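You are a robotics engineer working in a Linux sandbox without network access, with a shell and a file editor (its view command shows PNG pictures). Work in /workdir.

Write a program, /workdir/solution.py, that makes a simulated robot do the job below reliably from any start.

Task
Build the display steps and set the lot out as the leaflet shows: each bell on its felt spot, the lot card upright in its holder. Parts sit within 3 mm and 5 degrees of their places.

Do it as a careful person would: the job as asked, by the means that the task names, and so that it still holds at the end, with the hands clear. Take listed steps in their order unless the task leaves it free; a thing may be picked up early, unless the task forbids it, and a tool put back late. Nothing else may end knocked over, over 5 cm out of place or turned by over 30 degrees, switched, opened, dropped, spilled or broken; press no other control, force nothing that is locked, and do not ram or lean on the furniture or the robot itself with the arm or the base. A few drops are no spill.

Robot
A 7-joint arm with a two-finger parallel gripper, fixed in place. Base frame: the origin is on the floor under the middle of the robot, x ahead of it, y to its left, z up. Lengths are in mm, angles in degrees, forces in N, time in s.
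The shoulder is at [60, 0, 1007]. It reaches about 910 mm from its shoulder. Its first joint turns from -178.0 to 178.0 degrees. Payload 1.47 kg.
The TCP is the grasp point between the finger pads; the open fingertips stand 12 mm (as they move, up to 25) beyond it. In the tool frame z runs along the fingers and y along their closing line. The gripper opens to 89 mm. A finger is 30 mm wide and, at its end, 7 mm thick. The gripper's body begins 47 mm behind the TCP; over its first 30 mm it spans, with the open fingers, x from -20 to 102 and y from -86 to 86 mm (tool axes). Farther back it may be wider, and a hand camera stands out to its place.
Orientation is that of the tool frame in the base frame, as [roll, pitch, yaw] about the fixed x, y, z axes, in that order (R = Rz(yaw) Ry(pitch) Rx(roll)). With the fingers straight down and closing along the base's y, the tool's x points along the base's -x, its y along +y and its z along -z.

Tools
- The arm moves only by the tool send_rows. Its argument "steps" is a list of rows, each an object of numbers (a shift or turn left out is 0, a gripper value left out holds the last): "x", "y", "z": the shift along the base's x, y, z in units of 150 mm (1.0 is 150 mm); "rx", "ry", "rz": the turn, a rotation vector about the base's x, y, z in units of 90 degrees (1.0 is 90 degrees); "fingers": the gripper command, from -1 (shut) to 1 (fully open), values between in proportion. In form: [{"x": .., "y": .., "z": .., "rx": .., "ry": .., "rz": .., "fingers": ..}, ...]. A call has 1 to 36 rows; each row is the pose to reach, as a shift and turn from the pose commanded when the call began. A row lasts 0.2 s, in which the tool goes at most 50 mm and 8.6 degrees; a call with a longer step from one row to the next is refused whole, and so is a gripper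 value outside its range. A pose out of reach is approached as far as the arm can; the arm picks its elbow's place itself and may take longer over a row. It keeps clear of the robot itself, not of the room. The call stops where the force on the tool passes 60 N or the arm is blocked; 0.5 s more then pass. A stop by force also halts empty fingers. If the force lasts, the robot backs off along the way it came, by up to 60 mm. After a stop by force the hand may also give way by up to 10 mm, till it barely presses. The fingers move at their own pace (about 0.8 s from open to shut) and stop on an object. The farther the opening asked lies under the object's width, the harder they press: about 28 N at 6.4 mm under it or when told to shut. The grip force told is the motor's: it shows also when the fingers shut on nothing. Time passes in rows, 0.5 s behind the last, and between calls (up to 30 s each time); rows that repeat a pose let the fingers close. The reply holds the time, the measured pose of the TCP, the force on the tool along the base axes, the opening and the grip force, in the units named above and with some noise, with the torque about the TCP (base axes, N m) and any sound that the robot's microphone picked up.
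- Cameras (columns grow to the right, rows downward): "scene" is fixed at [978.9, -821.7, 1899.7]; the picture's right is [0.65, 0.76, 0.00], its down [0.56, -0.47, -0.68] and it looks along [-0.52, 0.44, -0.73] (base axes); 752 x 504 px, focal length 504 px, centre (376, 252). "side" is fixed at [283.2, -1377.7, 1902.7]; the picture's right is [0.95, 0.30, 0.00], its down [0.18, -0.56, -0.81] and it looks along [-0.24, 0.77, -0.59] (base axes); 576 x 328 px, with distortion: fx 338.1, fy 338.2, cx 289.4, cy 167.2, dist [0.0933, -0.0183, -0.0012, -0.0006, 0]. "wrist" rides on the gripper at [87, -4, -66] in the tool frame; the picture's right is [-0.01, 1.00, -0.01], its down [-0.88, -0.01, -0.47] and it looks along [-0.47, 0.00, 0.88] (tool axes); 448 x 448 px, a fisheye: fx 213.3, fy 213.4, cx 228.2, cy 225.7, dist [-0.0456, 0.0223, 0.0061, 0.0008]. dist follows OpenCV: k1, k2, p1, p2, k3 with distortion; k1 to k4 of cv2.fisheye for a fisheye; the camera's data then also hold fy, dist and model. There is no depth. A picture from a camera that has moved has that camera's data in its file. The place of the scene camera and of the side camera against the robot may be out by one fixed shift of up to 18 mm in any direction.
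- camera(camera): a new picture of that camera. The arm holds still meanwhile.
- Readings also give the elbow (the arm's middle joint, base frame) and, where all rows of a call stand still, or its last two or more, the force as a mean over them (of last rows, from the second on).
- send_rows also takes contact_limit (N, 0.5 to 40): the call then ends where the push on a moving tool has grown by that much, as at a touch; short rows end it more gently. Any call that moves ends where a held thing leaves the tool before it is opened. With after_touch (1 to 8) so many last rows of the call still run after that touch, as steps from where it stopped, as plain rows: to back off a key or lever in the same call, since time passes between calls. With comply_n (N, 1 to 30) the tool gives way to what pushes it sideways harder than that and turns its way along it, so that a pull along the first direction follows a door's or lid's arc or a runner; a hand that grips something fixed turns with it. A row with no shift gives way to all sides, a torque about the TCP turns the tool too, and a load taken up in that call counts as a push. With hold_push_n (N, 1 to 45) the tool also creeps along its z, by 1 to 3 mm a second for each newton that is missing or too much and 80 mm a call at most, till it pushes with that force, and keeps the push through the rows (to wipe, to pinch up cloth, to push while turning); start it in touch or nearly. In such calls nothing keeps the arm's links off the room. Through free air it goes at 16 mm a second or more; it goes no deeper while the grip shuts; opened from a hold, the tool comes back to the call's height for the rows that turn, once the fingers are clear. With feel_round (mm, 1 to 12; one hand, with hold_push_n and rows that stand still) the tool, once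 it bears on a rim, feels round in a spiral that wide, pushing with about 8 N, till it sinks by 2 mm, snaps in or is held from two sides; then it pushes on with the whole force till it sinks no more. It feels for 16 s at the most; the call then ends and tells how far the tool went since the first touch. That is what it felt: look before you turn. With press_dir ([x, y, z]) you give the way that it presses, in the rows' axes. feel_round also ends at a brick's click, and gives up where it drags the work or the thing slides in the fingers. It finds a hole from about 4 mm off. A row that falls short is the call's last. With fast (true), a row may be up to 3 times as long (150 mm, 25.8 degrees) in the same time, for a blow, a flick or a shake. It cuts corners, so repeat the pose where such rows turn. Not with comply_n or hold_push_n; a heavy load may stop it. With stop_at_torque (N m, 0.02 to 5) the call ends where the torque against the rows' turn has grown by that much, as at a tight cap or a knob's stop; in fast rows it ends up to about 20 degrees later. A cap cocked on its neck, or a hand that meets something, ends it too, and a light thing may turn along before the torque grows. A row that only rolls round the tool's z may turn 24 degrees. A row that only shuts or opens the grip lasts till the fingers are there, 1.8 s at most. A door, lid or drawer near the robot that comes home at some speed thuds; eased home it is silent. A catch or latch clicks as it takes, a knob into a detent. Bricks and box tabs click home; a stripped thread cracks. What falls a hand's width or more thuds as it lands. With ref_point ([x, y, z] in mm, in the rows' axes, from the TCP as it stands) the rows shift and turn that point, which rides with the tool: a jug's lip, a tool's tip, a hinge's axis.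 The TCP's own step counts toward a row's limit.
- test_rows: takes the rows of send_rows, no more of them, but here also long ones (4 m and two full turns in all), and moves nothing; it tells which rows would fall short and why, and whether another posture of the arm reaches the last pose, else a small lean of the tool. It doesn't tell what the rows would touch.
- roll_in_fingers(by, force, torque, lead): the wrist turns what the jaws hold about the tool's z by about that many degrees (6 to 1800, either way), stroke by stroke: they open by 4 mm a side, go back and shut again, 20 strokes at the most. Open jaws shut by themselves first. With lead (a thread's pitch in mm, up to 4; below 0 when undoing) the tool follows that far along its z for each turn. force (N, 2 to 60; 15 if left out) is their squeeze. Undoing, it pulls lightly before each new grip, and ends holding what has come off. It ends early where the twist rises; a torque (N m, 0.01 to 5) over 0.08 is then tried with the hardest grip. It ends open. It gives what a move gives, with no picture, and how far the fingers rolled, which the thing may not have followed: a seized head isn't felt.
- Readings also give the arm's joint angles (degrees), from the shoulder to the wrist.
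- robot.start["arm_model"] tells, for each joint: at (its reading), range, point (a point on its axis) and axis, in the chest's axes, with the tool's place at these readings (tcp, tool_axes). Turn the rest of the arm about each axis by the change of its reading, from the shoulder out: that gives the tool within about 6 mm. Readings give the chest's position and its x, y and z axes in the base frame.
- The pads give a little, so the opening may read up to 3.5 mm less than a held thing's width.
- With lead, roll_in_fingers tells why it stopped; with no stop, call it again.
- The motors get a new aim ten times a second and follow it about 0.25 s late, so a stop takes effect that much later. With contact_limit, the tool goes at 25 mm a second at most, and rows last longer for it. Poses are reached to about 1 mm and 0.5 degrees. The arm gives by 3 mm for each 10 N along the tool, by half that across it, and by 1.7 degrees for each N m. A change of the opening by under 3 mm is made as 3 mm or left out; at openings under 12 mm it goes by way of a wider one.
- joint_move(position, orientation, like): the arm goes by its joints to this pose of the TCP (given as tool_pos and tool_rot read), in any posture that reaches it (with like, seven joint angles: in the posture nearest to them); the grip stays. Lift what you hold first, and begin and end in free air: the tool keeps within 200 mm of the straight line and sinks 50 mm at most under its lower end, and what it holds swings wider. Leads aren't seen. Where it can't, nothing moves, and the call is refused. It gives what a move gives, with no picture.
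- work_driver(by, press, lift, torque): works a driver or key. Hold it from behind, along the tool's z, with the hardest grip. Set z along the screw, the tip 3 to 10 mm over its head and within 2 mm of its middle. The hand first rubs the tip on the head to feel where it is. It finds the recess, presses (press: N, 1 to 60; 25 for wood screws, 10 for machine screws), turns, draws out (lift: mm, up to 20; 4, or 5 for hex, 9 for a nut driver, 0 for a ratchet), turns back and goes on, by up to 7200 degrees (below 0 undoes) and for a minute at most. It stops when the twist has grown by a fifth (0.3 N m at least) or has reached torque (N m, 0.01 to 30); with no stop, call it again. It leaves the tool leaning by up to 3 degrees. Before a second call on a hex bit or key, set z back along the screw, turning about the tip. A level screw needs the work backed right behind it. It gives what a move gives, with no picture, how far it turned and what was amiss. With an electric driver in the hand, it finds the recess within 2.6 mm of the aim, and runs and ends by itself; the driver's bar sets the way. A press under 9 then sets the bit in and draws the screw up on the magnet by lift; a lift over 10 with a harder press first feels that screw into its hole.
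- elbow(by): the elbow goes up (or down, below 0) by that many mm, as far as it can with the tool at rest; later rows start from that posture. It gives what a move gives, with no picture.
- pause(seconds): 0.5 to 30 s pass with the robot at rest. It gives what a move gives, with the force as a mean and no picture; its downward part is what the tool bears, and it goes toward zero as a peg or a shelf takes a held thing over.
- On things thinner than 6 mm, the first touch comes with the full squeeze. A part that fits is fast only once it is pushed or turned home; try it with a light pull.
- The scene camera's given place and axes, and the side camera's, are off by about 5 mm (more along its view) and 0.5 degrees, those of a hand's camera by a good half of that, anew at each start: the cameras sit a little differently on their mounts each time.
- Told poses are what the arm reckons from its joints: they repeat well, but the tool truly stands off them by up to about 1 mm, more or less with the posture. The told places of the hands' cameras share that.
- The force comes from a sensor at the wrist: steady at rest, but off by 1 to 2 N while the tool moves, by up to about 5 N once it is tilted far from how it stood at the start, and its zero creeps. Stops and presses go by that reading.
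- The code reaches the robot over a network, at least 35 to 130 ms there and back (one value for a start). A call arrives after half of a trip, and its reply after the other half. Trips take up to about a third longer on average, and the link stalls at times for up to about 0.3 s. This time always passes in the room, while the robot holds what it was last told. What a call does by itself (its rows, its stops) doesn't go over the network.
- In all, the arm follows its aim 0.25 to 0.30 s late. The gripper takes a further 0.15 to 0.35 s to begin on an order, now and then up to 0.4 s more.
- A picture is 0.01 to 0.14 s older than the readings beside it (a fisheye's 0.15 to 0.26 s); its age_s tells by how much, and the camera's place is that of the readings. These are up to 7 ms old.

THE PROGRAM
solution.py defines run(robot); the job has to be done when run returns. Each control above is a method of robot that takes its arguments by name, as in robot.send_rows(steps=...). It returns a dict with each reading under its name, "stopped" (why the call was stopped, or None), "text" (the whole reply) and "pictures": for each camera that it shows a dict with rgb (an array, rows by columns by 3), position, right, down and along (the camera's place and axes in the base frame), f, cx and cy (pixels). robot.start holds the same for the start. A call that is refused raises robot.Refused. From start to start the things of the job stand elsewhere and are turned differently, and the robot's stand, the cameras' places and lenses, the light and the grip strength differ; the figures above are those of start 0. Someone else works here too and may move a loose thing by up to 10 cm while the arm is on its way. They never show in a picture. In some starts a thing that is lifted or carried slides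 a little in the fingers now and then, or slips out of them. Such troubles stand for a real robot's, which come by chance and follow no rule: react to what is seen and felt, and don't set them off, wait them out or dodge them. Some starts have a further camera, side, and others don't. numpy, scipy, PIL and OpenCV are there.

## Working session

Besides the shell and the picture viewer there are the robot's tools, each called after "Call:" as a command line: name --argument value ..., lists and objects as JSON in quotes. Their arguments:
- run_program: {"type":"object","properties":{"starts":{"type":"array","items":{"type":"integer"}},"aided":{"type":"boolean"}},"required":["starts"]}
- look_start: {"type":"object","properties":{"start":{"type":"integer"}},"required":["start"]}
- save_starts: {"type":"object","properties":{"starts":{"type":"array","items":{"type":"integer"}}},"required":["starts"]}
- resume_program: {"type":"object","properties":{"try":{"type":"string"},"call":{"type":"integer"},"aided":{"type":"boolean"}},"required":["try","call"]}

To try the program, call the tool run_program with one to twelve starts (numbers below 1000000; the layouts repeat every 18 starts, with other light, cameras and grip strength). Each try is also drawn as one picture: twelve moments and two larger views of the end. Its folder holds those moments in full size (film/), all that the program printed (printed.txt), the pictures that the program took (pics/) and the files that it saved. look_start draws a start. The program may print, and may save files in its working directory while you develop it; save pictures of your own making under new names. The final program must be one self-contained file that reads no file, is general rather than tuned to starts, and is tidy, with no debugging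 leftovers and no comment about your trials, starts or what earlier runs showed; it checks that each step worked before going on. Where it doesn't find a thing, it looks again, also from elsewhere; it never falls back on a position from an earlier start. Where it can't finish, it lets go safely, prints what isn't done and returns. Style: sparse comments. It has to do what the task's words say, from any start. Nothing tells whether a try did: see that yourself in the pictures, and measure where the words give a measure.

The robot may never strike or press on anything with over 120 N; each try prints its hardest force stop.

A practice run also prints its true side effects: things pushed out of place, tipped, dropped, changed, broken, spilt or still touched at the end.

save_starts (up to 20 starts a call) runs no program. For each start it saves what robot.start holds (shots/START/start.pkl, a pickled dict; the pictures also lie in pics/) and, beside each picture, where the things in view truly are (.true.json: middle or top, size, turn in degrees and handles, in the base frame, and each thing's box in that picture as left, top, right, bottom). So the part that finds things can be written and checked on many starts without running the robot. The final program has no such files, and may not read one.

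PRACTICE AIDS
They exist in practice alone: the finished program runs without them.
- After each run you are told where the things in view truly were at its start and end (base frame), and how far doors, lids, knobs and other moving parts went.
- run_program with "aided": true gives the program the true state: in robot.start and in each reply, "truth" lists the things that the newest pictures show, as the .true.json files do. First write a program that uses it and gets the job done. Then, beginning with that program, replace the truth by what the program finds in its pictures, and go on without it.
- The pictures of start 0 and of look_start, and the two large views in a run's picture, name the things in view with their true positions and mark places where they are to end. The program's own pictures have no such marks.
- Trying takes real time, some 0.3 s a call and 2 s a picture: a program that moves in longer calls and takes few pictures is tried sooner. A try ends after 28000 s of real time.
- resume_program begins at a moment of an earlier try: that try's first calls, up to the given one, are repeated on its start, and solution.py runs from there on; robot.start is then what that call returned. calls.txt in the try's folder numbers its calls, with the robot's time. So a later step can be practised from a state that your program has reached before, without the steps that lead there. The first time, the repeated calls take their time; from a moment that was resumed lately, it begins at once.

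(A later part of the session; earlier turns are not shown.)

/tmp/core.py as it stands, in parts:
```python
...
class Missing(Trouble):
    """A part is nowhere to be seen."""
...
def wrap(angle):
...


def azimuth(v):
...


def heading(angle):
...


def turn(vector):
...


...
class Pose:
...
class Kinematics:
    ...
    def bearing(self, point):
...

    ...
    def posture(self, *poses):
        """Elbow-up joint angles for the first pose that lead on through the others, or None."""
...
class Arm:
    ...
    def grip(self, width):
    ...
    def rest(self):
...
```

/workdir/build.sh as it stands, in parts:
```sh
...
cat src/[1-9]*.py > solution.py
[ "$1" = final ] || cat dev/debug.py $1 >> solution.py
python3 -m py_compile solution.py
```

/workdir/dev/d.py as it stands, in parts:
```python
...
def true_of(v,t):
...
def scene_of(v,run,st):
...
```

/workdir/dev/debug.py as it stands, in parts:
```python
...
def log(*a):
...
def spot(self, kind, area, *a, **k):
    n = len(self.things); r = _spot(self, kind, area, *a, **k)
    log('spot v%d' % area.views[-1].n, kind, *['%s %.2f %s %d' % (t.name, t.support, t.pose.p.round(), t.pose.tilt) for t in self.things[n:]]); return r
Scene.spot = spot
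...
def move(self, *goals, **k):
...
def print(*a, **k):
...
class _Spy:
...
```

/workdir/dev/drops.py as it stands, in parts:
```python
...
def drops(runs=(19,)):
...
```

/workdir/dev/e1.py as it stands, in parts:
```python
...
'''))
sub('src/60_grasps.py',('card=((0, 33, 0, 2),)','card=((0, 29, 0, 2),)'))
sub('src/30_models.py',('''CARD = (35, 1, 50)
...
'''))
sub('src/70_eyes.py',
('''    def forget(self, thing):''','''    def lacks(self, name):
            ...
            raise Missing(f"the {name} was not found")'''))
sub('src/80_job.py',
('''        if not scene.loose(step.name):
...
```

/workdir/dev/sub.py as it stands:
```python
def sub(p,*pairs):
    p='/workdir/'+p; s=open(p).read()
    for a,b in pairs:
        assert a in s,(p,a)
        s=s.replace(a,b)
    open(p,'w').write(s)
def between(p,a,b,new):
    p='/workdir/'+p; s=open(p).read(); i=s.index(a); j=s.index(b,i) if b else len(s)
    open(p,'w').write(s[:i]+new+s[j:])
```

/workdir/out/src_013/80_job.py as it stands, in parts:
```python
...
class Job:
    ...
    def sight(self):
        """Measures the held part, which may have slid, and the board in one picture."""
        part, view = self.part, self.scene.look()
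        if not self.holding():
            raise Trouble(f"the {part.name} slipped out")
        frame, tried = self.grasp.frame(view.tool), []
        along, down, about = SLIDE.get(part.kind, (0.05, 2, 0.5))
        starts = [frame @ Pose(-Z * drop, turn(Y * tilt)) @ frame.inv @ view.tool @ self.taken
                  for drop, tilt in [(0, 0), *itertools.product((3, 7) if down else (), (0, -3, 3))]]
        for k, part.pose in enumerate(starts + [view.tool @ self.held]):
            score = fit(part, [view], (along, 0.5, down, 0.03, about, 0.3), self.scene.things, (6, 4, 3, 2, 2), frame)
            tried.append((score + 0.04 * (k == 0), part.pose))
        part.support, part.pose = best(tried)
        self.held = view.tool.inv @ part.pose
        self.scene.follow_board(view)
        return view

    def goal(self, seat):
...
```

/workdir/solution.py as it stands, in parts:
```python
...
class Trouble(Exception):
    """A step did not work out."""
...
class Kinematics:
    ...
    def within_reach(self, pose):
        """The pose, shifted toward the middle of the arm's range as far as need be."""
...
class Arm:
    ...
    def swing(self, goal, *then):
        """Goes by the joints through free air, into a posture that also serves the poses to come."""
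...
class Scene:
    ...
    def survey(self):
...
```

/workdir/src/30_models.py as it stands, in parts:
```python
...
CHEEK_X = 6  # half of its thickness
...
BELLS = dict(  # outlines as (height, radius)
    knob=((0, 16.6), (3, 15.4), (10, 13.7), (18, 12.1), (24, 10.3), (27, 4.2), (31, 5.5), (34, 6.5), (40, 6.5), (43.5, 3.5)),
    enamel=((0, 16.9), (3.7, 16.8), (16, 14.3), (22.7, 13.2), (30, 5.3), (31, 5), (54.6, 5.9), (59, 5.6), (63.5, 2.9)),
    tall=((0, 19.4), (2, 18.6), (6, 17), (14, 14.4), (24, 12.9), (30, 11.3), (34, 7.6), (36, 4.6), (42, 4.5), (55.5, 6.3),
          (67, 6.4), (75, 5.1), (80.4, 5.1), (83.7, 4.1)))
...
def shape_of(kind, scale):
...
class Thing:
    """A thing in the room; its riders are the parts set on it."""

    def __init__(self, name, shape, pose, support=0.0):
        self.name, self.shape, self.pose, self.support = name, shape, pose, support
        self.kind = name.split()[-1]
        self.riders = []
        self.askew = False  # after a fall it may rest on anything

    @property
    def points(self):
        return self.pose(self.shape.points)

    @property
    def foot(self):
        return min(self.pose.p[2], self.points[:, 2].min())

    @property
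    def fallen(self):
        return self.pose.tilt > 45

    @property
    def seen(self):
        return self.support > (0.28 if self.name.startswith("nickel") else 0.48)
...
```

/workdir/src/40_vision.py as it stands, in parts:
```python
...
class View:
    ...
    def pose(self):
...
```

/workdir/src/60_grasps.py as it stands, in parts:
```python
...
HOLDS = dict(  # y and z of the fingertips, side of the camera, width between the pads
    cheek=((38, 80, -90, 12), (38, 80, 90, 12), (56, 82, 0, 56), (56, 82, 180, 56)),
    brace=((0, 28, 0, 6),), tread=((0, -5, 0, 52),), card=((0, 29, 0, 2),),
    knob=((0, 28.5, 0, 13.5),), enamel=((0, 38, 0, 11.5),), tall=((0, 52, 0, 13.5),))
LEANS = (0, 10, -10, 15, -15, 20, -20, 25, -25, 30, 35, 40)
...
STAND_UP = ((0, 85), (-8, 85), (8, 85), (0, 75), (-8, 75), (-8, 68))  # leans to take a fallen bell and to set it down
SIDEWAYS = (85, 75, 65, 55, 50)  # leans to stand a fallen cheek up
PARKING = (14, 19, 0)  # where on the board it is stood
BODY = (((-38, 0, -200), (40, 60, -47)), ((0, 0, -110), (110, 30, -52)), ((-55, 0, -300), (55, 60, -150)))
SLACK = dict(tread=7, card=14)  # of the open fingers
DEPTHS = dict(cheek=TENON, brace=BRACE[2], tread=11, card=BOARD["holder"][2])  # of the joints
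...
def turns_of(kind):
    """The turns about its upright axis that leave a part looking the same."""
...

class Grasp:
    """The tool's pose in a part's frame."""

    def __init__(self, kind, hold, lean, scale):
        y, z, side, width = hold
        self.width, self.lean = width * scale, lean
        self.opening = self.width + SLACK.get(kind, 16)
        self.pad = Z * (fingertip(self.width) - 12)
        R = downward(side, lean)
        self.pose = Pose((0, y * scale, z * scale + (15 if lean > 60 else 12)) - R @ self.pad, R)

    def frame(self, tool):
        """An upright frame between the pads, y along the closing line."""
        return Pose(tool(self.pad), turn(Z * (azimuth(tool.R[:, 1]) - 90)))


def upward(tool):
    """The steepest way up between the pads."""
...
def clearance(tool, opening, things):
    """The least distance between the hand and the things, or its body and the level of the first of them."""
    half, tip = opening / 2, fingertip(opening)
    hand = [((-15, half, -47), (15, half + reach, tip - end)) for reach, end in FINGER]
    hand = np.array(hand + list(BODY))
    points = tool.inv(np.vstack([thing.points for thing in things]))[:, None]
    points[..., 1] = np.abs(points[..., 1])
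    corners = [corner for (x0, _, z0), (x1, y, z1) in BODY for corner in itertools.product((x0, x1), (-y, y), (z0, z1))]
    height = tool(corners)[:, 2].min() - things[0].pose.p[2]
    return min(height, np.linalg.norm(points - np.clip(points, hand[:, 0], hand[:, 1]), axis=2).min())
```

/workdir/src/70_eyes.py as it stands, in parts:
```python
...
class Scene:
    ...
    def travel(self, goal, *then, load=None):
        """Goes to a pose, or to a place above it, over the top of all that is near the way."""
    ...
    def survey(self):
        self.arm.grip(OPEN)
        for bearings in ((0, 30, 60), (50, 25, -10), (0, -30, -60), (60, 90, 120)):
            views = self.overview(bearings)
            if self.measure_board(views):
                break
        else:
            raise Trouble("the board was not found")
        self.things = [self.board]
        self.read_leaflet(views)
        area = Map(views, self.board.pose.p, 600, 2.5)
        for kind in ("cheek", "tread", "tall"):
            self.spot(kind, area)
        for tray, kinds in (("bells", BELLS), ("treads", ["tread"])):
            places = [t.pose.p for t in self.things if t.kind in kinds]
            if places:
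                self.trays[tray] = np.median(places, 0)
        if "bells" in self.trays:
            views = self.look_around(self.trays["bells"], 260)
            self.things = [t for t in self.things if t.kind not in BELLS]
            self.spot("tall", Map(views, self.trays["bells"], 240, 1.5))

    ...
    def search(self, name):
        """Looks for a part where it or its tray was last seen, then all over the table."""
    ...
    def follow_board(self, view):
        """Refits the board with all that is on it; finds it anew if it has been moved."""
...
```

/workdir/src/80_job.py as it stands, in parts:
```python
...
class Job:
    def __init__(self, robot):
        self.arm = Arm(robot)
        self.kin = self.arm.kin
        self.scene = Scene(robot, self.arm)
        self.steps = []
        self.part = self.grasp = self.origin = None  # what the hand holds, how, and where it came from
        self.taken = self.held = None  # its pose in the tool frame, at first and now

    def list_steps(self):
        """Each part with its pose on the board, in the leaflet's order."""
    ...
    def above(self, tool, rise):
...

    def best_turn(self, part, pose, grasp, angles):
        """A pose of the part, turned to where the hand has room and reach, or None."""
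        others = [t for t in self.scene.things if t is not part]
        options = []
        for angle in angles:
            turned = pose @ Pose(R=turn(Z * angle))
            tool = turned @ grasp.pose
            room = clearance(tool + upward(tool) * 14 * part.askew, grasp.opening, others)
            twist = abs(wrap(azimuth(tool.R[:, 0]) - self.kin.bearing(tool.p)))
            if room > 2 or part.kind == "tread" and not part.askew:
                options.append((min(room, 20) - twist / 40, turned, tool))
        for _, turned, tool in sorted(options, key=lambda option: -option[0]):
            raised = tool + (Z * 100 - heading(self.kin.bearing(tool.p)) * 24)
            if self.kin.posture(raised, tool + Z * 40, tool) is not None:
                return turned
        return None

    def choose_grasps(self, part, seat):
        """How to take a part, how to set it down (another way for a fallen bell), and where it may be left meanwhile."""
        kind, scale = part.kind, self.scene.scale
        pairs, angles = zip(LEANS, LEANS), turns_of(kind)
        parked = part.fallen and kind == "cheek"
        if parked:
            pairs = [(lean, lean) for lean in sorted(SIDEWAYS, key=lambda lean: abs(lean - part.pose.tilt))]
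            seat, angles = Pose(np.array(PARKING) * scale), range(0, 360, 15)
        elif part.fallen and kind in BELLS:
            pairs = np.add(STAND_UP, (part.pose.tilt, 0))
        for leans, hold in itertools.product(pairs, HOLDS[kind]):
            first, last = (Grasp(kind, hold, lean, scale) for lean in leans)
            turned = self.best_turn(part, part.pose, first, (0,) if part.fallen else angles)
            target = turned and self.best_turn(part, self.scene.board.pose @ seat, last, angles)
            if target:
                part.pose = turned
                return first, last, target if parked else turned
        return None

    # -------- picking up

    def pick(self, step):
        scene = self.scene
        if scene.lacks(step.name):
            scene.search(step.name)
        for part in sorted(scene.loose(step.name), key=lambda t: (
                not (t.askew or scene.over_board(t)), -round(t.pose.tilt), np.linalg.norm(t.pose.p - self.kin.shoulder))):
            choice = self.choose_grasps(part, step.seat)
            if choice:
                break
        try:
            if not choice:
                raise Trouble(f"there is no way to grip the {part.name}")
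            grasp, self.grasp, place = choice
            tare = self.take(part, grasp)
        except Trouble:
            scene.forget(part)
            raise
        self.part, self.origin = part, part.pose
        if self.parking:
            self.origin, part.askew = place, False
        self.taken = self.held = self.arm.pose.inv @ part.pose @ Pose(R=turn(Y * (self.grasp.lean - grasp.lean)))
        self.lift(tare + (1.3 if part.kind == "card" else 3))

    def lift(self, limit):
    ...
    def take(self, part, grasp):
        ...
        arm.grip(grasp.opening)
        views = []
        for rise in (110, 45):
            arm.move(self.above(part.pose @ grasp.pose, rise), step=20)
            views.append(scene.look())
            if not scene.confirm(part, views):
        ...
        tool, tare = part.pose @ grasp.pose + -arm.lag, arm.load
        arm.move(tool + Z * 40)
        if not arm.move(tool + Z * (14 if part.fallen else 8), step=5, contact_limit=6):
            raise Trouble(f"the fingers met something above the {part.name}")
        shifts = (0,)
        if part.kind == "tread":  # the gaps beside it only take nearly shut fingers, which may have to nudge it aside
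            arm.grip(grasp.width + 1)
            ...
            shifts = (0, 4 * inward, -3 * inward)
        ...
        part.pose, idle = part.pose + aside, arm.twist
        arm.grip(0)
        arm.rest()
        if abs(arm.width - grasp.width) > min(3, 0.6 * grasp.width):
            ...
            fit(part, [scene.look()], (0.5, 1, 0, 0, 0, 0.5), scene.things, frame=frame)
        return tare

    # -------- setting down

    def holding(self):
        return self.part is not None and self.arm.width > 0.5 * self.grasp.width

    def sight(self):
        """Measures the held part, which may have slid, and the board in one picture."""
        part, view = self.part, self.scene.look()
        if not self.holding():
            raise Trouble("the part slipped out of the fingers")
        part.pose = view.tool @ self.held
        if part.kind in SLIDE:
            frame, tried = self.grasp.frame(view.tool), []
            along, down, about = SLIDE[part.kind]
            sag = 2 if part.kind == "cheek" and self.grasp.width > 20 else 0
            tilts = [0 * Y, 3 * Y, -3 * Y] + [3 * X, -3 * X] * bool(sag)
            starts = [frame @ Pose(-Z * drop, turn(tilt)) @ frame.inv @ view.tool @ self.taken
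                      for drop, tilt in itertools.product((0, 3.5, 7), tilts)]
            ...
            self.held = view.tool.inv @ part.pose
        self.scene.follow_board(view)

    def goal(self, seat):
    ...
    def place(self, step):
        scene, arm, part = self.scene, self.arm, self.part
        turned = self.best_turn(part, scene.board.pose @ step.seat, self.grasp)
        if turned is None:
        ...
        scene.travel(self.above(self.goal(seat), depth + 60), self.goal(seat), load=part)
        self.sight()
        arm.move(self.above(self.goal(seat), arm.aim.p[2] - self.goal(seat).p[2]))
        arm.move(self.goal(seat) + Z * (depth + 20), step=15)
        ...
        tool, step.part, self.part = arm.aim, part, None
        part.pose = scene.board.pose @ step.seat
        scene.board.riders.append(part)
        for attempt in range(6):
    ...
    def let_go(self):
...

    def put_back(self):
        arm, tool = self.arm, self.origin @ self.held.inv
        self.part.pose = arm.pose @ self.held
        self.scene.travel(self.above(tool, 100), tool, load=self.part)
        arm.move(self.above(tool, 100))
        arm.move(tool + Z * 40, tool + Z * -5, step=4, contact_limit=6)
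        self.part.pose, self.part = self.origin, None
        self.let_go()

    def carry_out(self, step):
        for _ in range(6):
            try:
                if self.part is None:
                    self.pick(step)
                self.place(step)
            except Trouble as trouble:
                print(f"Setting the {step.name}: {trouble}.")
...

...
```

```bash
cd /workdir/dev && python3 - <<'E'
from sub import *
sub('src/60_grasps.py',
('''    """The least distance between the hand and the things, or its body and the level of the first of them."""
''','''    """The least distance between the hand and the things; the board counts as a floor under the hand's body."""
    board, *others = things
'''),
('for thing in things]))','for thing in others]))'),
('- things[0].pose.p[2]','- board.points[:, 2].max()'))
sub('src/70_eyes.py',('''        self.things = [self.board]
''',''))
sub('src/80_job.py',
('tool + upward(tool) * 14 * part.askew','tool'),
('target if parked else turned','target'),
('''        """How to take a part, how to set it down (another way for a fallen bell), and where it may be left meanwhile."""
''','''        """How to take a part, and how and where to set it down; a fallen bell is set down tilted and rights itself."""
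'''),
('''        parked = part.fallen and kind == "cheek"
        if parked:
''','''        if part.fallen and kind == "cheek":
'''),
('''grasp, self.grasp, place = choice''','''grasp, self.grasp, target = choice'''),
('''        self.part, self.origin = part, part.pose
        if self.parking:
            self.origin, part.askew = place, False
''','''        self.part = part
        self.origin = target if self.parking else part.pose
'''),
('''        arm.move(tool + Z * 40)
        if not arm.move(tool + Z * (14 if part.fallen else 8), step=5, contact_limit=6):''','''        up = upward(tool)
        arm.move(tool + up * 40)
        if not arm.move(tool + up * (14 if part.fallen or part.askew else 8), step=5, contact_limit=6):'''),
('''    def holding(self):''','''    @property
    def parking(self):
        """Whether the hand holds a fallen cheek, which it stands on the board to take it anew."""
        return self.part.kind == "cheek" and self.grasp.lean in SIDEWAYS

    @property
    def holding(self):'''),
('self.holding()','self.holding'),
('''"""Measures the held part, which may have slid, and the board in one picture."""''','''"""Measures the held part, which may have slid, in a new view."""'''),
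('''        self.scene.follow_board(view)
''','''        return view
'''),
('''        self.sight()
        arm.move(self.above(self.goal''','''        scene.follow_board(self.sight())
        arm.move(self.above(self.goal'''),
('''        self.sight()
        if np.linalg''','''        scene.follow_board(self.sight())
        if np.linalg'''),
('''  self.sight()
''','''  self.scene.follow_board(self.sight())
'''),
('step.seat, self.grasp)','step.seat, self.grasp, turns_of(part.kind))'),
('''        part.pose = scene.board.pose @ step.seat
        scene.board.riders.append''','''        part.pose, part.askew = scene.board.pose @ step.seat, False
        scene.board.riders.append'''),
('''                self.place(step)
            except''','''                if self.parking:
                    self.put_back()
                    self.pick(step)
                self.place(step)
            except'''))
between('src/80_job.py','        shifts = (0,)\n','        arm.grip(0)\n        arm.rest()','''        if part.kind == "tread":  # the gaps beside it only take fingers that are nearly shut
            self.sink(tool + up * 8)
            arm.grip(grasp.width + 1)
        if not self.sink(tool) and part.kind == "tread" and not part.askew:
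            part.pose = part.pose + self.make_room(tool)
        idle = arm.twist
''')
sub('src/80_job.py',('''        return tare

''','''        return tare

    def sink(self, tool):
        """Brings the open fingers down to a pose, or to just above what stops them."""
        reached = self.arm.move(tool, step=2, contact_limit=6)
        if not reached:
            self.arm.move(Pose(self.arm.pose.p + upward(tool), tool.R))
        return reached

    def make_room(self, tool):
        """Nudges the tread between the fingers aside till they can sink beside it. Tells the shift."""
        across = tool.R[:, 1] * np.copysign(1, (self.scene.trays.get("treads", tool.p) - tool.p) @ tool.R[:, 1])
        for shift in (across * 4, across * -3):
            self.arm.move(tool + (shift + Z * (self.arm.aim.p[2] - tool.p[2])), step=2, contact_limit=6)
            if self.sink(tool + shift):
                break
        return shift

'''))
between('src/80_job.py','    def put_back','    def carry_out','''    def put_back(self):
        arm, part = self.arm, self.part
        tool, part.pose = self.origin @ self.held.inv, arm.pose @ self.held
        self.scene.travel(self.above(tool, 100), tool, load=part)
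        arm.move(self.above(tool, 100))
        self.sight()
        tool = self.origin @ self.held.inv
        if arm.move(tool + Z * 40, tool + Z * 8, step=5, contact_limit=6):
            arm.move(tool + Z * -6, step=1.5, contact_limit=4)
        part.pose, part.askew, self.part = self.origin, part.askew and not self.parking, None
        self.let_go()

''')
sub('dev/debug.py',("t.pose.p.round(), t.pose.tilt)","t.pose.p.round(), t.pose.tilt) + '*' * t.askew"))
E
cat > t37.py <<'E'
from drops import *
import sys
for run,st,kind,fall,c,V,T in drops():
    if kind not in sys.argv[1] or st%2!=int(sys.argv[2]): continue
    sc=scene_of(V[0],run,st); sc.last_seen={kind:c}; t0=time.time()
    class A: grip=lambda *a:0
    sc.arm=A(); n=[0]
    def la(*a,**k):
        n[0]+=1
        if n[0]>1: raise Missing()
        return V
    sc.look_around=sc.overview=la; old=list(sc.things)
    try: sc.search(kind)
    except Missing: print('  missing')
    job=Job.__new__(Job); job.scene,job.kin=sc,sc.kin; steps=job.list_steps(); seat=next(s.seat for s in steps if s.name==kind)
    print(st,kind,[t['tilt'] for t in T],'gone',[t.name for t in old if t not in sc.things],'%.0fs'%(time.time()-t0))
    for t in sc.things:
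        if t not in old:
            tr,cc=true_of(V[1],t); ch=job.choose_grasps(t,seat) if t.kind==kind else 0
            print('    ',t.name,'%.2f'%t.support,t.askew,'%.0f'%t.pose.tilt,tr and (cc-tr['centre']).round(),ch and (ch[0].lean,round(ch[0].width)),flush=True)
    pickle.dump([(t.name,t.pose.p,t.pose.R,t.askew) for t in sc.things],open(f'/workdir/out/drop_{st}_{V[0].n}.pkl','wb'))
E
python3 t37.py cheek 0 > /tmp/o0 2>&1 & python3 t37.py cheek 1 > /tmp/o1 2>&1; wait; cat /tmp/o0 /tmp/o1
```

```text
30 cheek [82, 0] gone [] 64s
     cheek 0.69 True 82 [-1. -0.  0.] None
30 cheek [90, 82] gone ['brass knob'] 69s
     cheek 0.74 True 90 [-0.  0. -0.] None
     cheek 0.71 True 82 [-1.  1. -2.] None
     brass knob 0.65 False 0 [-0.  1. -1.] 0
32 cheek [40, 12] gone ['cheek'] 135s
     cheek 0.74 True 40 [ 1. -0. -0.] (25, 12)
     cheek 0.76 True 11 [ 2. -0. -1.] (30, 12)
34 cheek [90, 0] gone ['nickel tall'] 69s
     cheek 0.74 True 90 [ 0. -0. -0.] None
     nickel tall 0.54 False 99 [-1. -1. -5.] 0
34 cheek [0, 90] gone ['nickel tall'] 70s
     cheek 0.71 False 0 [-0.  0. -0.] (0, 11)
     cheek 0.67 True 90 [ 0. -0. -0.] None
     nickel tall 0.47 False 101 [ -1. 210.  -7.] 0
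36 cheek [53, 0] gone ['red enamel'] 73s
     cheek 0.78 True 52 [ 1. -0. -0.] (50, 54)
     red enamel 0.76 False 0 [ 0. -0.  0.] 0
  missing
36 cheek [90, 53] gone [] 65s
     cheek 0.69 True 90 [ 1.  0. -0.] (85, 54)
31 cheek [31, 11] gone ['cheek'] 126s
     cheek 0.70 True 31 [ 0.  1. -1.] None
     cheek 0.75 True 10 [ 1.  2. -1.] None
33 cheek [90, 0] gone [] 63s
     cheek 0.74 True 91 [-1.  1. -1.] None
33 cheek [102, 90] gone [] 65s
     cheek 0.79 True 90 [-1.  1. -0.] None
     cheek 0.74 True 102 [-0.  1. -3.] None
35 cheek [90, 11] gone ['cheek'] 63s
     cheek 0.73 True 90 [-0. -0. -0.] None
     cheek 0.71 True 11 [ 0. -0. -1.] (30, 53)
37 cheek [0, 0] gone [] 65s
     cheek 0.79 False 0 [ 1. -1. -1.] (0, 11)
  missing
37 cheek [0, 0] gone [] 66s
     cheek 0.79 False 0 [ 1. -1.  0.] (25, 53)
```

```bash
cd /workdir/dev && cat > t38.py <<'E'
from drops import *
def scenes(kinds):
  for run,st,kind,fall,c,V,T in drops():
    f=f'/workdir/out/drop_{st}_{V[0].n}.pkl'
    if kind not in kinds: continue
    sc=scene_of(V[0],run,st); sc.things=sc.things[:2]
    for n,p,R,a in pickle.load(open(f,'rb'))[2:]:
        t=Thing(n,shape_of(n.split()[-1],sc.scale),Pose(p,R)); t.askew=a; sc.things.append(t)
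    job=Job.__new__(Job); job.scene,job.kin=sc,sc.kin
    yield st,V,sc,job
if __name__=='__main__':
  for st,V,sc,job in scenes('cheek'):
    for t in sc.things:
        if t.askew:
            o=[x for x in sc.things if x is not t]; out=[]
            for lean in (85,65,50,30,15,0):
                opts=[]
                for h in HOLDS['cheek']:
                    g=Grasp('cheek',h,lean,sc.scale); tool=t.pose@g.pose; c=clearance(tool,g.opening,o)
                    w=min(o[1:],key=lambda x:clearance(tool,g.opening,[o[0],x])).kind
                    if tool.tilt>125: opts.append((round(c),w[:2],'R'*(sc.kin.posture(tool+(Z*100-heading(sc.kin.bearing(tool.p))*24),tool+Z*40,tool) is not None)))
                out.append('%d:'%lean+','.join('%d%s%s'%x for x in opts))
            print(st,V[0].n,round(t.pose.tilt),round(np.hypot(*(t.pose((0,56,90))-sc.kin.shoulder)[:2])),*out)
E
python3 t38.py
```

```text
30 16 82 601 85:0chR 65:0chR 50:-6le 30:-48le 15: 0:
30 22 90 633 85:0enR 65:0enR 50:-26leR 30: 15: 0:
30 22 82 602 85:0chR 65:0chR 50:-9le 30:-51le 15: 0:
31 16 31 794 85:2chR 65:2chR 50:2ch 30:0ch,0ch,2ch 15:0ch,0ch,1ch,2ch 0:0ch,0ch,0ch,0ch
31 16 10 811 85: 65:2chR 50:0ch,0chR,2ch 30:0ch,0ch,2ch,2ch 15:0ch,0ch,2ch,2ch 0:0ch,0ch,2ch,2ch
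32 16 40 699 85:0chR 65:2chR 50:3chR 30:0le,9chR,4ch 15:0le,10ch,0le,1ch 0:11le,11le,0ch,0ch
32 16 11 773 85: 65:15chR 50:28ch,2chR,16chR 30:26ch,23chR,0le,17ch 15:27ch,29ch,18ch,17ch 0:29ch,29ch,17ch,17ch
33 16 91 621 85:0chR 65:0ch 50:-29le 30: 15: 0:
33 22 90 621 85:0chR 65:0ch 50:-27le 30: 15: 0:
33 22 102 753 85:7le 65:-35le 50:-67le 30: 15: 0:
34 16 90 672 85:0enR 65:-3leR 50:-36leR 30: 15: 0:
34 22 90 672 85:0enR 65:-3leR 50:-36leR 30: 15: 0:
35 16 90 734 85:0ch 65:0ch 50:-27le 30: 15: 0:
35 16 11 768 85: 65:30taR 50:49ch,48taR,44taR 30:50ch,52ch,63ch,59chR 15:53ch,55ch,66ch,61ch 0:56ch,56ch,64ch,64ch
36 16 52 678 85:12ta 65:17en 50:17enR 30:17enR 15:3enR,0enR,16taR 0:4knR,4knR,-5leR,10enR
36 22 90 557 85:45taR 65:5leR 50:-27le 30: 15: 0:
```

```bash
cd /workdir/dev && python3 - <<'E'
from sub import *
sub('src/60_grasps.py',
('''SIDEWAYS = (85, 75, 65, 55, 50)  # leans to stand a fallen cheek up
PARKING = (14, 19, 0)  # where on the board it is stood
''','''SIDEWAYS = (85, 75, 65, 55, 50)  # leans to stand a fallen cheek up
TENON_HOLDS = [(y, -20.5, side, 30) for y in (52, -58) for side in (0, 180)]  # to carry it flat
PARKING = (26, 20, 0)  # where on the board it is left to be taken anew
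'''),
('''        self.pose = Pose((0, y * scale, z * scale + (15 if lean > 60 else 12)) - R @ self.pad, R)
''','''        self.pose = Pose((0, y * scale, z * scale + (15 if abs(lean) > 60 else 12)) - R @ self.pad, R)
        if kind == "cheek" and abs(lean) > 45:  # the fingertips end at its far face
            self.pose += X * np.sign(R[0, 2]) * (CHEEK_X - np.abs(R[0]) @ (15, 0, 12))
'''),
('((-15, half, -47), (15, half + reach','((-15, 0, -47), (15, half + reach'),
('''class Grasp:''','''def alike(kind, pose):
    return [pose @ Pose(R=turn(Z * angle)) for angle in turns_of(kind)]


class Grasp:'''))
between('src/80_job.py','    def best_turn','    # -------- picking up','''    def best_pose(self, part, poses, grasp):
        """The pose of the part at which the hand has most room and reach, or None."""
        others = [t for t in self.scene.things if t is not part]
        options = []
        for pose in poses:
            tool = pose @ grasp.pose
            room = clearance(tool + upward(tool) * (18 if part.kind == "tread" else 0), grasp.opening, others)
            twist = abs(wrap(azimuth(tool.R[:, 0]) - self.kin.bearing(tool.p)))
            if room > 2:
                options.append((min(room, 20) - twist / 40, pose, tool))
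        for _, pose, tool in sorted(options, key=lambda option: -option[0]):
            raised = tool + (Z * 100 - heading(self.kin.bearing(tool.p)) * 24)
            if self.kin.posture(raised, tool + Z * 40, tool) is not None:
                return pose
        return None

    def ways(self, part, seat):
        """Ways to move a part, the simplest first: leans to take it and to set it down, holds, and poses to end in."""
        kind, board, scale = part.kind, self.scene.board.pose, self.scene.scale
        if kind in BELLS and part.fallen:  # it is set down tilted and rights itself
            yield np.add(STAND_UP, (part.pose.tilt, 0)), HOLDS[kind], alike(kind, board @ seat)
        else:
            yield zip(LEANS, LEANS), HOLDS[kind], alike(kind, board @ seat)
        if kind == "cheek":
            spots = [board @ Pose(np.array(PARKING) * scale, turn(Z * angle)) for angle in range(0, 360, 15)]
            leans = sorted(SIDEWAYS, key=lambda lean: abs(lean - part.pose.tilt))
            yield zip(leans, leans), HOLDS[kind][2:], spots
            if part.fallen:
                flat = Pose(Z * CHEEK_X * scale, turn(Y * np.copysign(90, -part.pose.R[2, 0]))) @ Pose((0, -10, -50))
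                yield ((90, 90), (-90, -90)), TENON_HOLDS, [spot @ flat for spot in spots]

    def choose_grasps(self, part, seat):
        """How to take a part, how to set it down, and where to park it if it cannot go straight to its seat."""
        poses = [part.pose] if part.fallen else alike(part.kind, part.pose)
        for detour, (pairs, holds, ends) in enumerate(self.ways(part, seat)):
            for leans, hold in itertools.product(pairs, holds):
                first, last = (Grasp(part.kind, hold, lean, self.scene.scale) for lean in leans)
                start = self.best_pose(part, poses, first)
                end = start and self.best_pose(part, ends, last)
                if end:
                    part.pose = start
                    return first, last, end if detour else None
        return None

''')
between('src/80_job.py','    @property\n    def parking','    @property\n    def holding','')
sub('src/80_job.py',
('grasp, self.grasp, target = choice','grasp, self.grasp, self.parking = choice'),
('''        self.part = part
        self.origin = target if self.parking else part.pose
''','''        self.part, self.origin = part, self.parking or part.pose
'''),
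('''        self.taken = self.held = None  # its pose in the tool frame, at first and now
''','''        self.taken = self.held = None  # its pose in the tool frame, at first and now
        self.parking = None
'''),
('self.best_turn(part, scene.board.pose @ step.seat, self.grasp, turns_of(part.kind))','self.best_pose(part, alike(part.kind, scene.board.pose @ step.seat), self.grasp)'),
('''                    self.put_back()
                    self.pick(step)
                self.place(step)
''','''                    self.put_back()
                else:
                    self.place(step)
'''),
('''    def carry_out(self, step):
        for _ in range(6):''','''    def carry_out(self, step):
        for _ in range(8):'''))
E
cat > t39.py <<'E'
from t38 import *
for st,V,sc,job in scenes('cheek'):
    seat=job.list_steps()[0].seat
    for t in list(sc.things):
        if t.askew:
            f=lambda ch:ch and (ch[0].lean,round(ch[0].width),ch[2] and round(ch[2].tilt))
            t0=time.time(); a=f(job.choose_grasps(t,seat)); tw=[x for x in sc.things if x.kind=='cheek' and x is not t]; b=0
            if tw: p=tw[0].pose; tw[0].pose=sc.board.pose@seat; b=f(job.choose_grasps(t,job.list_steps()[1].seat)); tw[0].pose=p
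            print(st,V[0].n,round(t.pose.tilt),a,'twin seated:',b,'%.0fs'%(time.time()-t0))
E
python3 t39.py; python3 t37.py "tread brace card" 0 > /tmp/o0 2>&1 & python3 t37.py "tread brace card" 1 > /tmp/o1 2>&1; wait; cat /tmp/o0 /tmp/o1
```

```text
30 16 82 (90, 29, 90) twin seated: (85, 54, 0) 0s
30 22 90 (90, 29, 90) twin seated: (90, 29, 90) 0s
30 22 82 (75, 54, 0) twin seated: (85, 54, 0) 0s
31 16 31 (65, 55, 0) twin seated: (65, 55, 0) 1s
31 16 10 None twin seated: (40, 12, None) 0s
32 16 40 (25, 12, None) twin seated: (-25, 12, None) 0s
32 16 11 (30, 12, None) twin seated: (35, 12, None) 1s
33 16 91 (90, 28, 90) twin seated: (85, 53, 0) 0s
33 22 90 (75, 53, 0) twin seated: (85, 53, 0) 0s
33 22 102 (90, 28, 90) twin seated: (90, 28, 90) 0s
34 16 90 None twin seated: None 0s
34 22 90 None twin seated: None 0s
35 16 90 None twin seated: None 0s
35 16 11 (30, 53, None) twin seated: (30, 53, None) 1s
36 16 52 (0, 12, None) twin seated: (0, 12, None) 0s
36 22 90 (85, 54, 0) twin seated: 0 0s
30 tread [3, 0, 0] gone [] 24s
     tread 0.74 True 4 [ 0.  0. -1.] (0, 50)
  missing
30 tread [0, 0, 3] gone [] 25s
     tread 0.77 False 0 [-1.  0. -1.] (0, 50)
30 brace [0] gone [] 4s
     brace 0.74 False 0 [-0.  0.  0.] (0, 6)
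30 card [] gone [] 2s
     card 0.62 False 0 None (0, 2)
32 tread [0, 0, 0] gone [] 26s
     tread 0.86 False 0 [ 1.  0. -0.] (0, 51)
32 tread [0, 0, 0] gone [] 24s
     tread 0.88 False 0 [ 1.  0. -0.] (0, 51)
     tread 0.86 False 0 [ 1.  0. -0.] (0, 51)
32 brace [0] gone [] 6s
     brace 0.80 False 0 [ 1. -0.  0.] (0, 6)
32 card [] gone [] 1s
     card 0.62 False 0 None (0, 2)
34 tread [0, 0, 0] gone [] 24s
     tread 0.86 False 0 [-0. -0. -0.] (0, 48)
34 tread [0, 0, 0] gone [] 24s
     tread 0.87 False 0 [ 1. -0. -0.] (0, 48)
     tread 0.85 False 0 [-0. -0. -0.] (0, 48)
  missing
34 brace [80] gone [] 5s
34 card [] gone [] 1s
     card 0.89 False 0 None (0, 2)
  missing
36 tread [180, 0, 0] gone [] 24s
  missing
36 brace [89] gone [] 6s
31 tread [26, 0, 0] gone [] 24s
     tread 0.90 True 26 [-0.  2. -2.] (0, 51)
     tread 0.74 False 0 [ 1.  2. -0.] (0, 51)
33 tread [0, 0, 0] gone [] 25s
     tread 0.85 False 0 [-0.  0. -0.] (0, 49)
     tread 0.85 False 0 [-1.  0. -0.] (0, 49)
33 brace [0] gone [] 4s
     brace 0.78 False 0 [-0. -0.  0.] (0, 6)
33 card [] gone [] 1s
     card 0.83 False 0 None (0, 2)
35 tread [12, 0, 0] gone [] 27s
     tread 0.75 True 11 [ 0. -0. -1.] (0, 49)
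  missing
35 tread [13, 12, 0] gone [] 25s
     tread 0.82 True 13 [-0.  0. -0.] (0, 49)
35 brace [0] gone [] 4s
     brace 0.74 False 0 [-0. -1.  0.] (0, 6)
35 card [] gone [] 1s
     card 0.64 False 0 None (0, 2)
37 tread [0, 0, 0] gone [] 24s
     tread 0.82 False 0 [0. 1. 0.] (0, 49)
  missing
37 tread [172, 0, 0] gone [] 24s
     tread 0.87 True 1 [-0.  2. -2.] (0, 49)
  missing
37 brace [92] gone [] 5s
37 card [] gone [] 1s
     card 0.62 False 0 None (0, 2)
```

```bash
cd /workdir/dev && cat > t40.py <<'E'
from t38 import *
for st,V,sc,job in scenes('cheek'):
    if st not in (34,35) or V[0].n!=16: continue
    for t in list(sc.things):
        if t.askew and t.fallen:
            tw=[x for x in sc.things if x.kind=='cheek' and x is not t]; tw[0].pose=sc.board.pose@job.list_steps()[0].seat
            o=[x for x in sc.things if x is not t]
            for pairs,holds,ends in list(job.ways(t,job.list_steps()[1].seat))[1:]:
                for (l,_),h in itertools.product(pairs,holds):
                    g=Grasp('cheek',h,l,sc.scale); tool=t.pose@g.pose
                    if tool.tilt>150:
                        w=min(o[1:],key=lambda x:clearance(tool,g.opening,[o[0],x])).name
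                        print(st,l,h,round(clearance(tool,g.opening,o)),round(clearance(tool,g.width+6,o)),w,sc.kin.posture(tool+Z*40,tool) is not None,bool(job.best_pose(t,ends,g)))
E
python3 t40.py
```

```text
34 85 (56, 82, 0, 56) 0 0 red enamel True True
34 75 (56, 82, 0, 56) 0 0 red enamel True True
34 65 (56, 82, 0, 56) 0 0 nickel knob True True
34 90 (52, -20.5, 0, 30) 3 3 brass tall False True
34 90 (-58, -20.5, 0, 30) 0 0 copper tall True True
34 -90 (52, -20.5, 180, 30) 6 6 brass tall False True
34 -90 (-58, -20.5, 180, 30) 0 0 copper tall True True
35 85 (56, 82, 180, 56) 9 10 brass knob False True
35 75 (56, 82, 180, 56) 9 9 brass knob False True
35 65 (56, 82, 180, 56) 9 10 brass knob False True
35 90 (52, -20.5, 180, 30) 0 0 nickel tall True True
35 90 (-58, -20.5, 180, 30) 0 0 brass tall True True
35 -90 (52, -20.5, 0, 30) 0 0 nickel tall True True
35 -90 (-58, -20.5, 0, 30) 0 0 brass tall False True
```

```bash
cd /workdir/dev && python3 - <<'E'
from sub import *
sub('src/80_job.py',('''                yield ((90, 90), (-90, -90)), TENON_HOLDS,''','''                leans = (90, -90, 75, -75, 65, -65)
                yield zip(leans, leans), TENON_HOLDS,'''))
E
python3 t39.py; grep -h "DROP\|VIEWS" ../runs/019_start3[0-7]/log.txt | grep -A1 "DROP \(cheek\|tread\)" | grep -v "^--" | paste - - | awk '{print $2,$4,$(NF-5),$(NF-4),$(NF-3)}' | head -40; head -3 ../runs/019_start30/calls.txt
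```

```text
30 16 82 (90, 29, 90) twin seated: (85, 54, 0) 0s
30 22 90 (90, 29, 90) twin seated: (90, 29, 90) 0s
30 22 82 (75, 54, 0) twin seated: (85, 54, 0) 0s
31 16 31 (65, 55, 0) twin seated: (65, 55, 0) 1s
31 16 10 None twin seated: (40, 12, None) 0s
32 16 40 (25, 12, None) twin seated: (-25, 12, None) 0s
32 16 11 (30, 12, None) twin seated: (35, 12, None) 1s
33 16 91 (90, 28, 90) twin seated: (85, 53, 0) 0s
33 22 90 (75, 53, 0) twin seated: (85, 53, 0) 0s
33 22 102 (90, 28, 90) twin seated: (90, 28, 90) 0s
34 16 90 None twin seated: None 0s
34 22 90 None twin seated: None 0s
35 16 90 None twin seated: None 0s
35 16 11 (30, 53, None) twin seated: (30, 53, None) 1s
36 16 52 (0, 12, None) twin seated: (0, 12, None) 0s
36 22 90 (85, 54, 0) twin seated: 0 0s
c59 cheek VIEWS cheek 16
c88 cheek VIEWS cheek 22
c120 tread VIEWS tread 28
c150 tread VIEWS tread 34
c58 cheek VIEWS cheek 16
c119 tread VIEWS tread 27
c59 cheek VIEWS cheek 16
c95 tread VIEWS tread 23
c125 tread VIEWS tread 29
c59 cheek VIEWS cheek 16
c89 cheek VIEWS cheek 22
c143 tread VIEWS tread 31
c57 cheek VIEWS cheek 16
c86 cheek VIEWS cheek 22
c117 tread VIEWS tread 28
c147 tread VIEWS tread 34
c58 cheek VIEWS cheek 16
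c95 tread VIEWS tread 23
c126 tread VIEWS tread 29
c57 cheek VIEWS cheek 16
c87 cheek VIEWS cheek 22
c119 tread VIEWS tread 28
c59 cheek VIEWS cheek 16
c88 cheek cheek 22 [
c125 tread VIEWS tread 28
c156 tread VIEWS tread 34
1 0.8 s send_rows
2 4.3 s joint_move
3 5.4 s pause
```

```bash
cd /workdir/dev && cat > exp6.py <<'E'

_place = Job.place
def place(self, step):
    job, sc, arm = self, self.scene, self.arm; k = self.steps.index(step)
    if k in _STATE['drops']:
        _STATE['drops'].remove(k); rng = _STATE['rng']; tool = job.origin @ job.held.inv
        if rng.uniform() < (0.5 if k < 2 else 0):
            arm.move(job.above(tool, rng.uniform(60, 200)))
        else:
            arm.move(job.above(tool, 170)); a = arm.aim
            g = sc.board.pose(step.seat.p); f = rng.uniform(0.2, 1)
            arm.swing(job.kin.within_reach(Pose(a.p + (g - a.p) * [f, f, 0], turn(Z * rng.uniform(-30, 30)) @ a.R)))
        log('PRINT DROP', step.name, (arm.pose.p - tool.p).round())
        arm.grip(job.grasp.width + 14); arm.grip(0)
        raise Trouble('test drop')
    _place(self, step)
Job.place = place
def run(robot):
    _STATE.clear(); job = Job(_Spy(robot)); sc, arm = job.scene, job.arm
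    sc.survey(); job.steps = job.list_steps()
    rng = _STATE['rng'] = np.random.default_rng(int(sc.board.pose.p[0] * 100))
    _STATE['drops'] = [int(rng.integers(2)), int(rng.integers(3, 6))]
    try:
        for step in job.steps[:6]:
            job.carry_out(step)
            if not step.part: print('FAILED', step.name); break
        else: print('steps are built')
    except Exception: log(traceback.format_exc()); print(traceback.format_exc()[-400:])
E
cd .. && cat src/[1-9]*.py dev/debug.py dev/exp6.py > solution.py && python3 -m py_compile solution.py && echo ok
```

```text
ok
```

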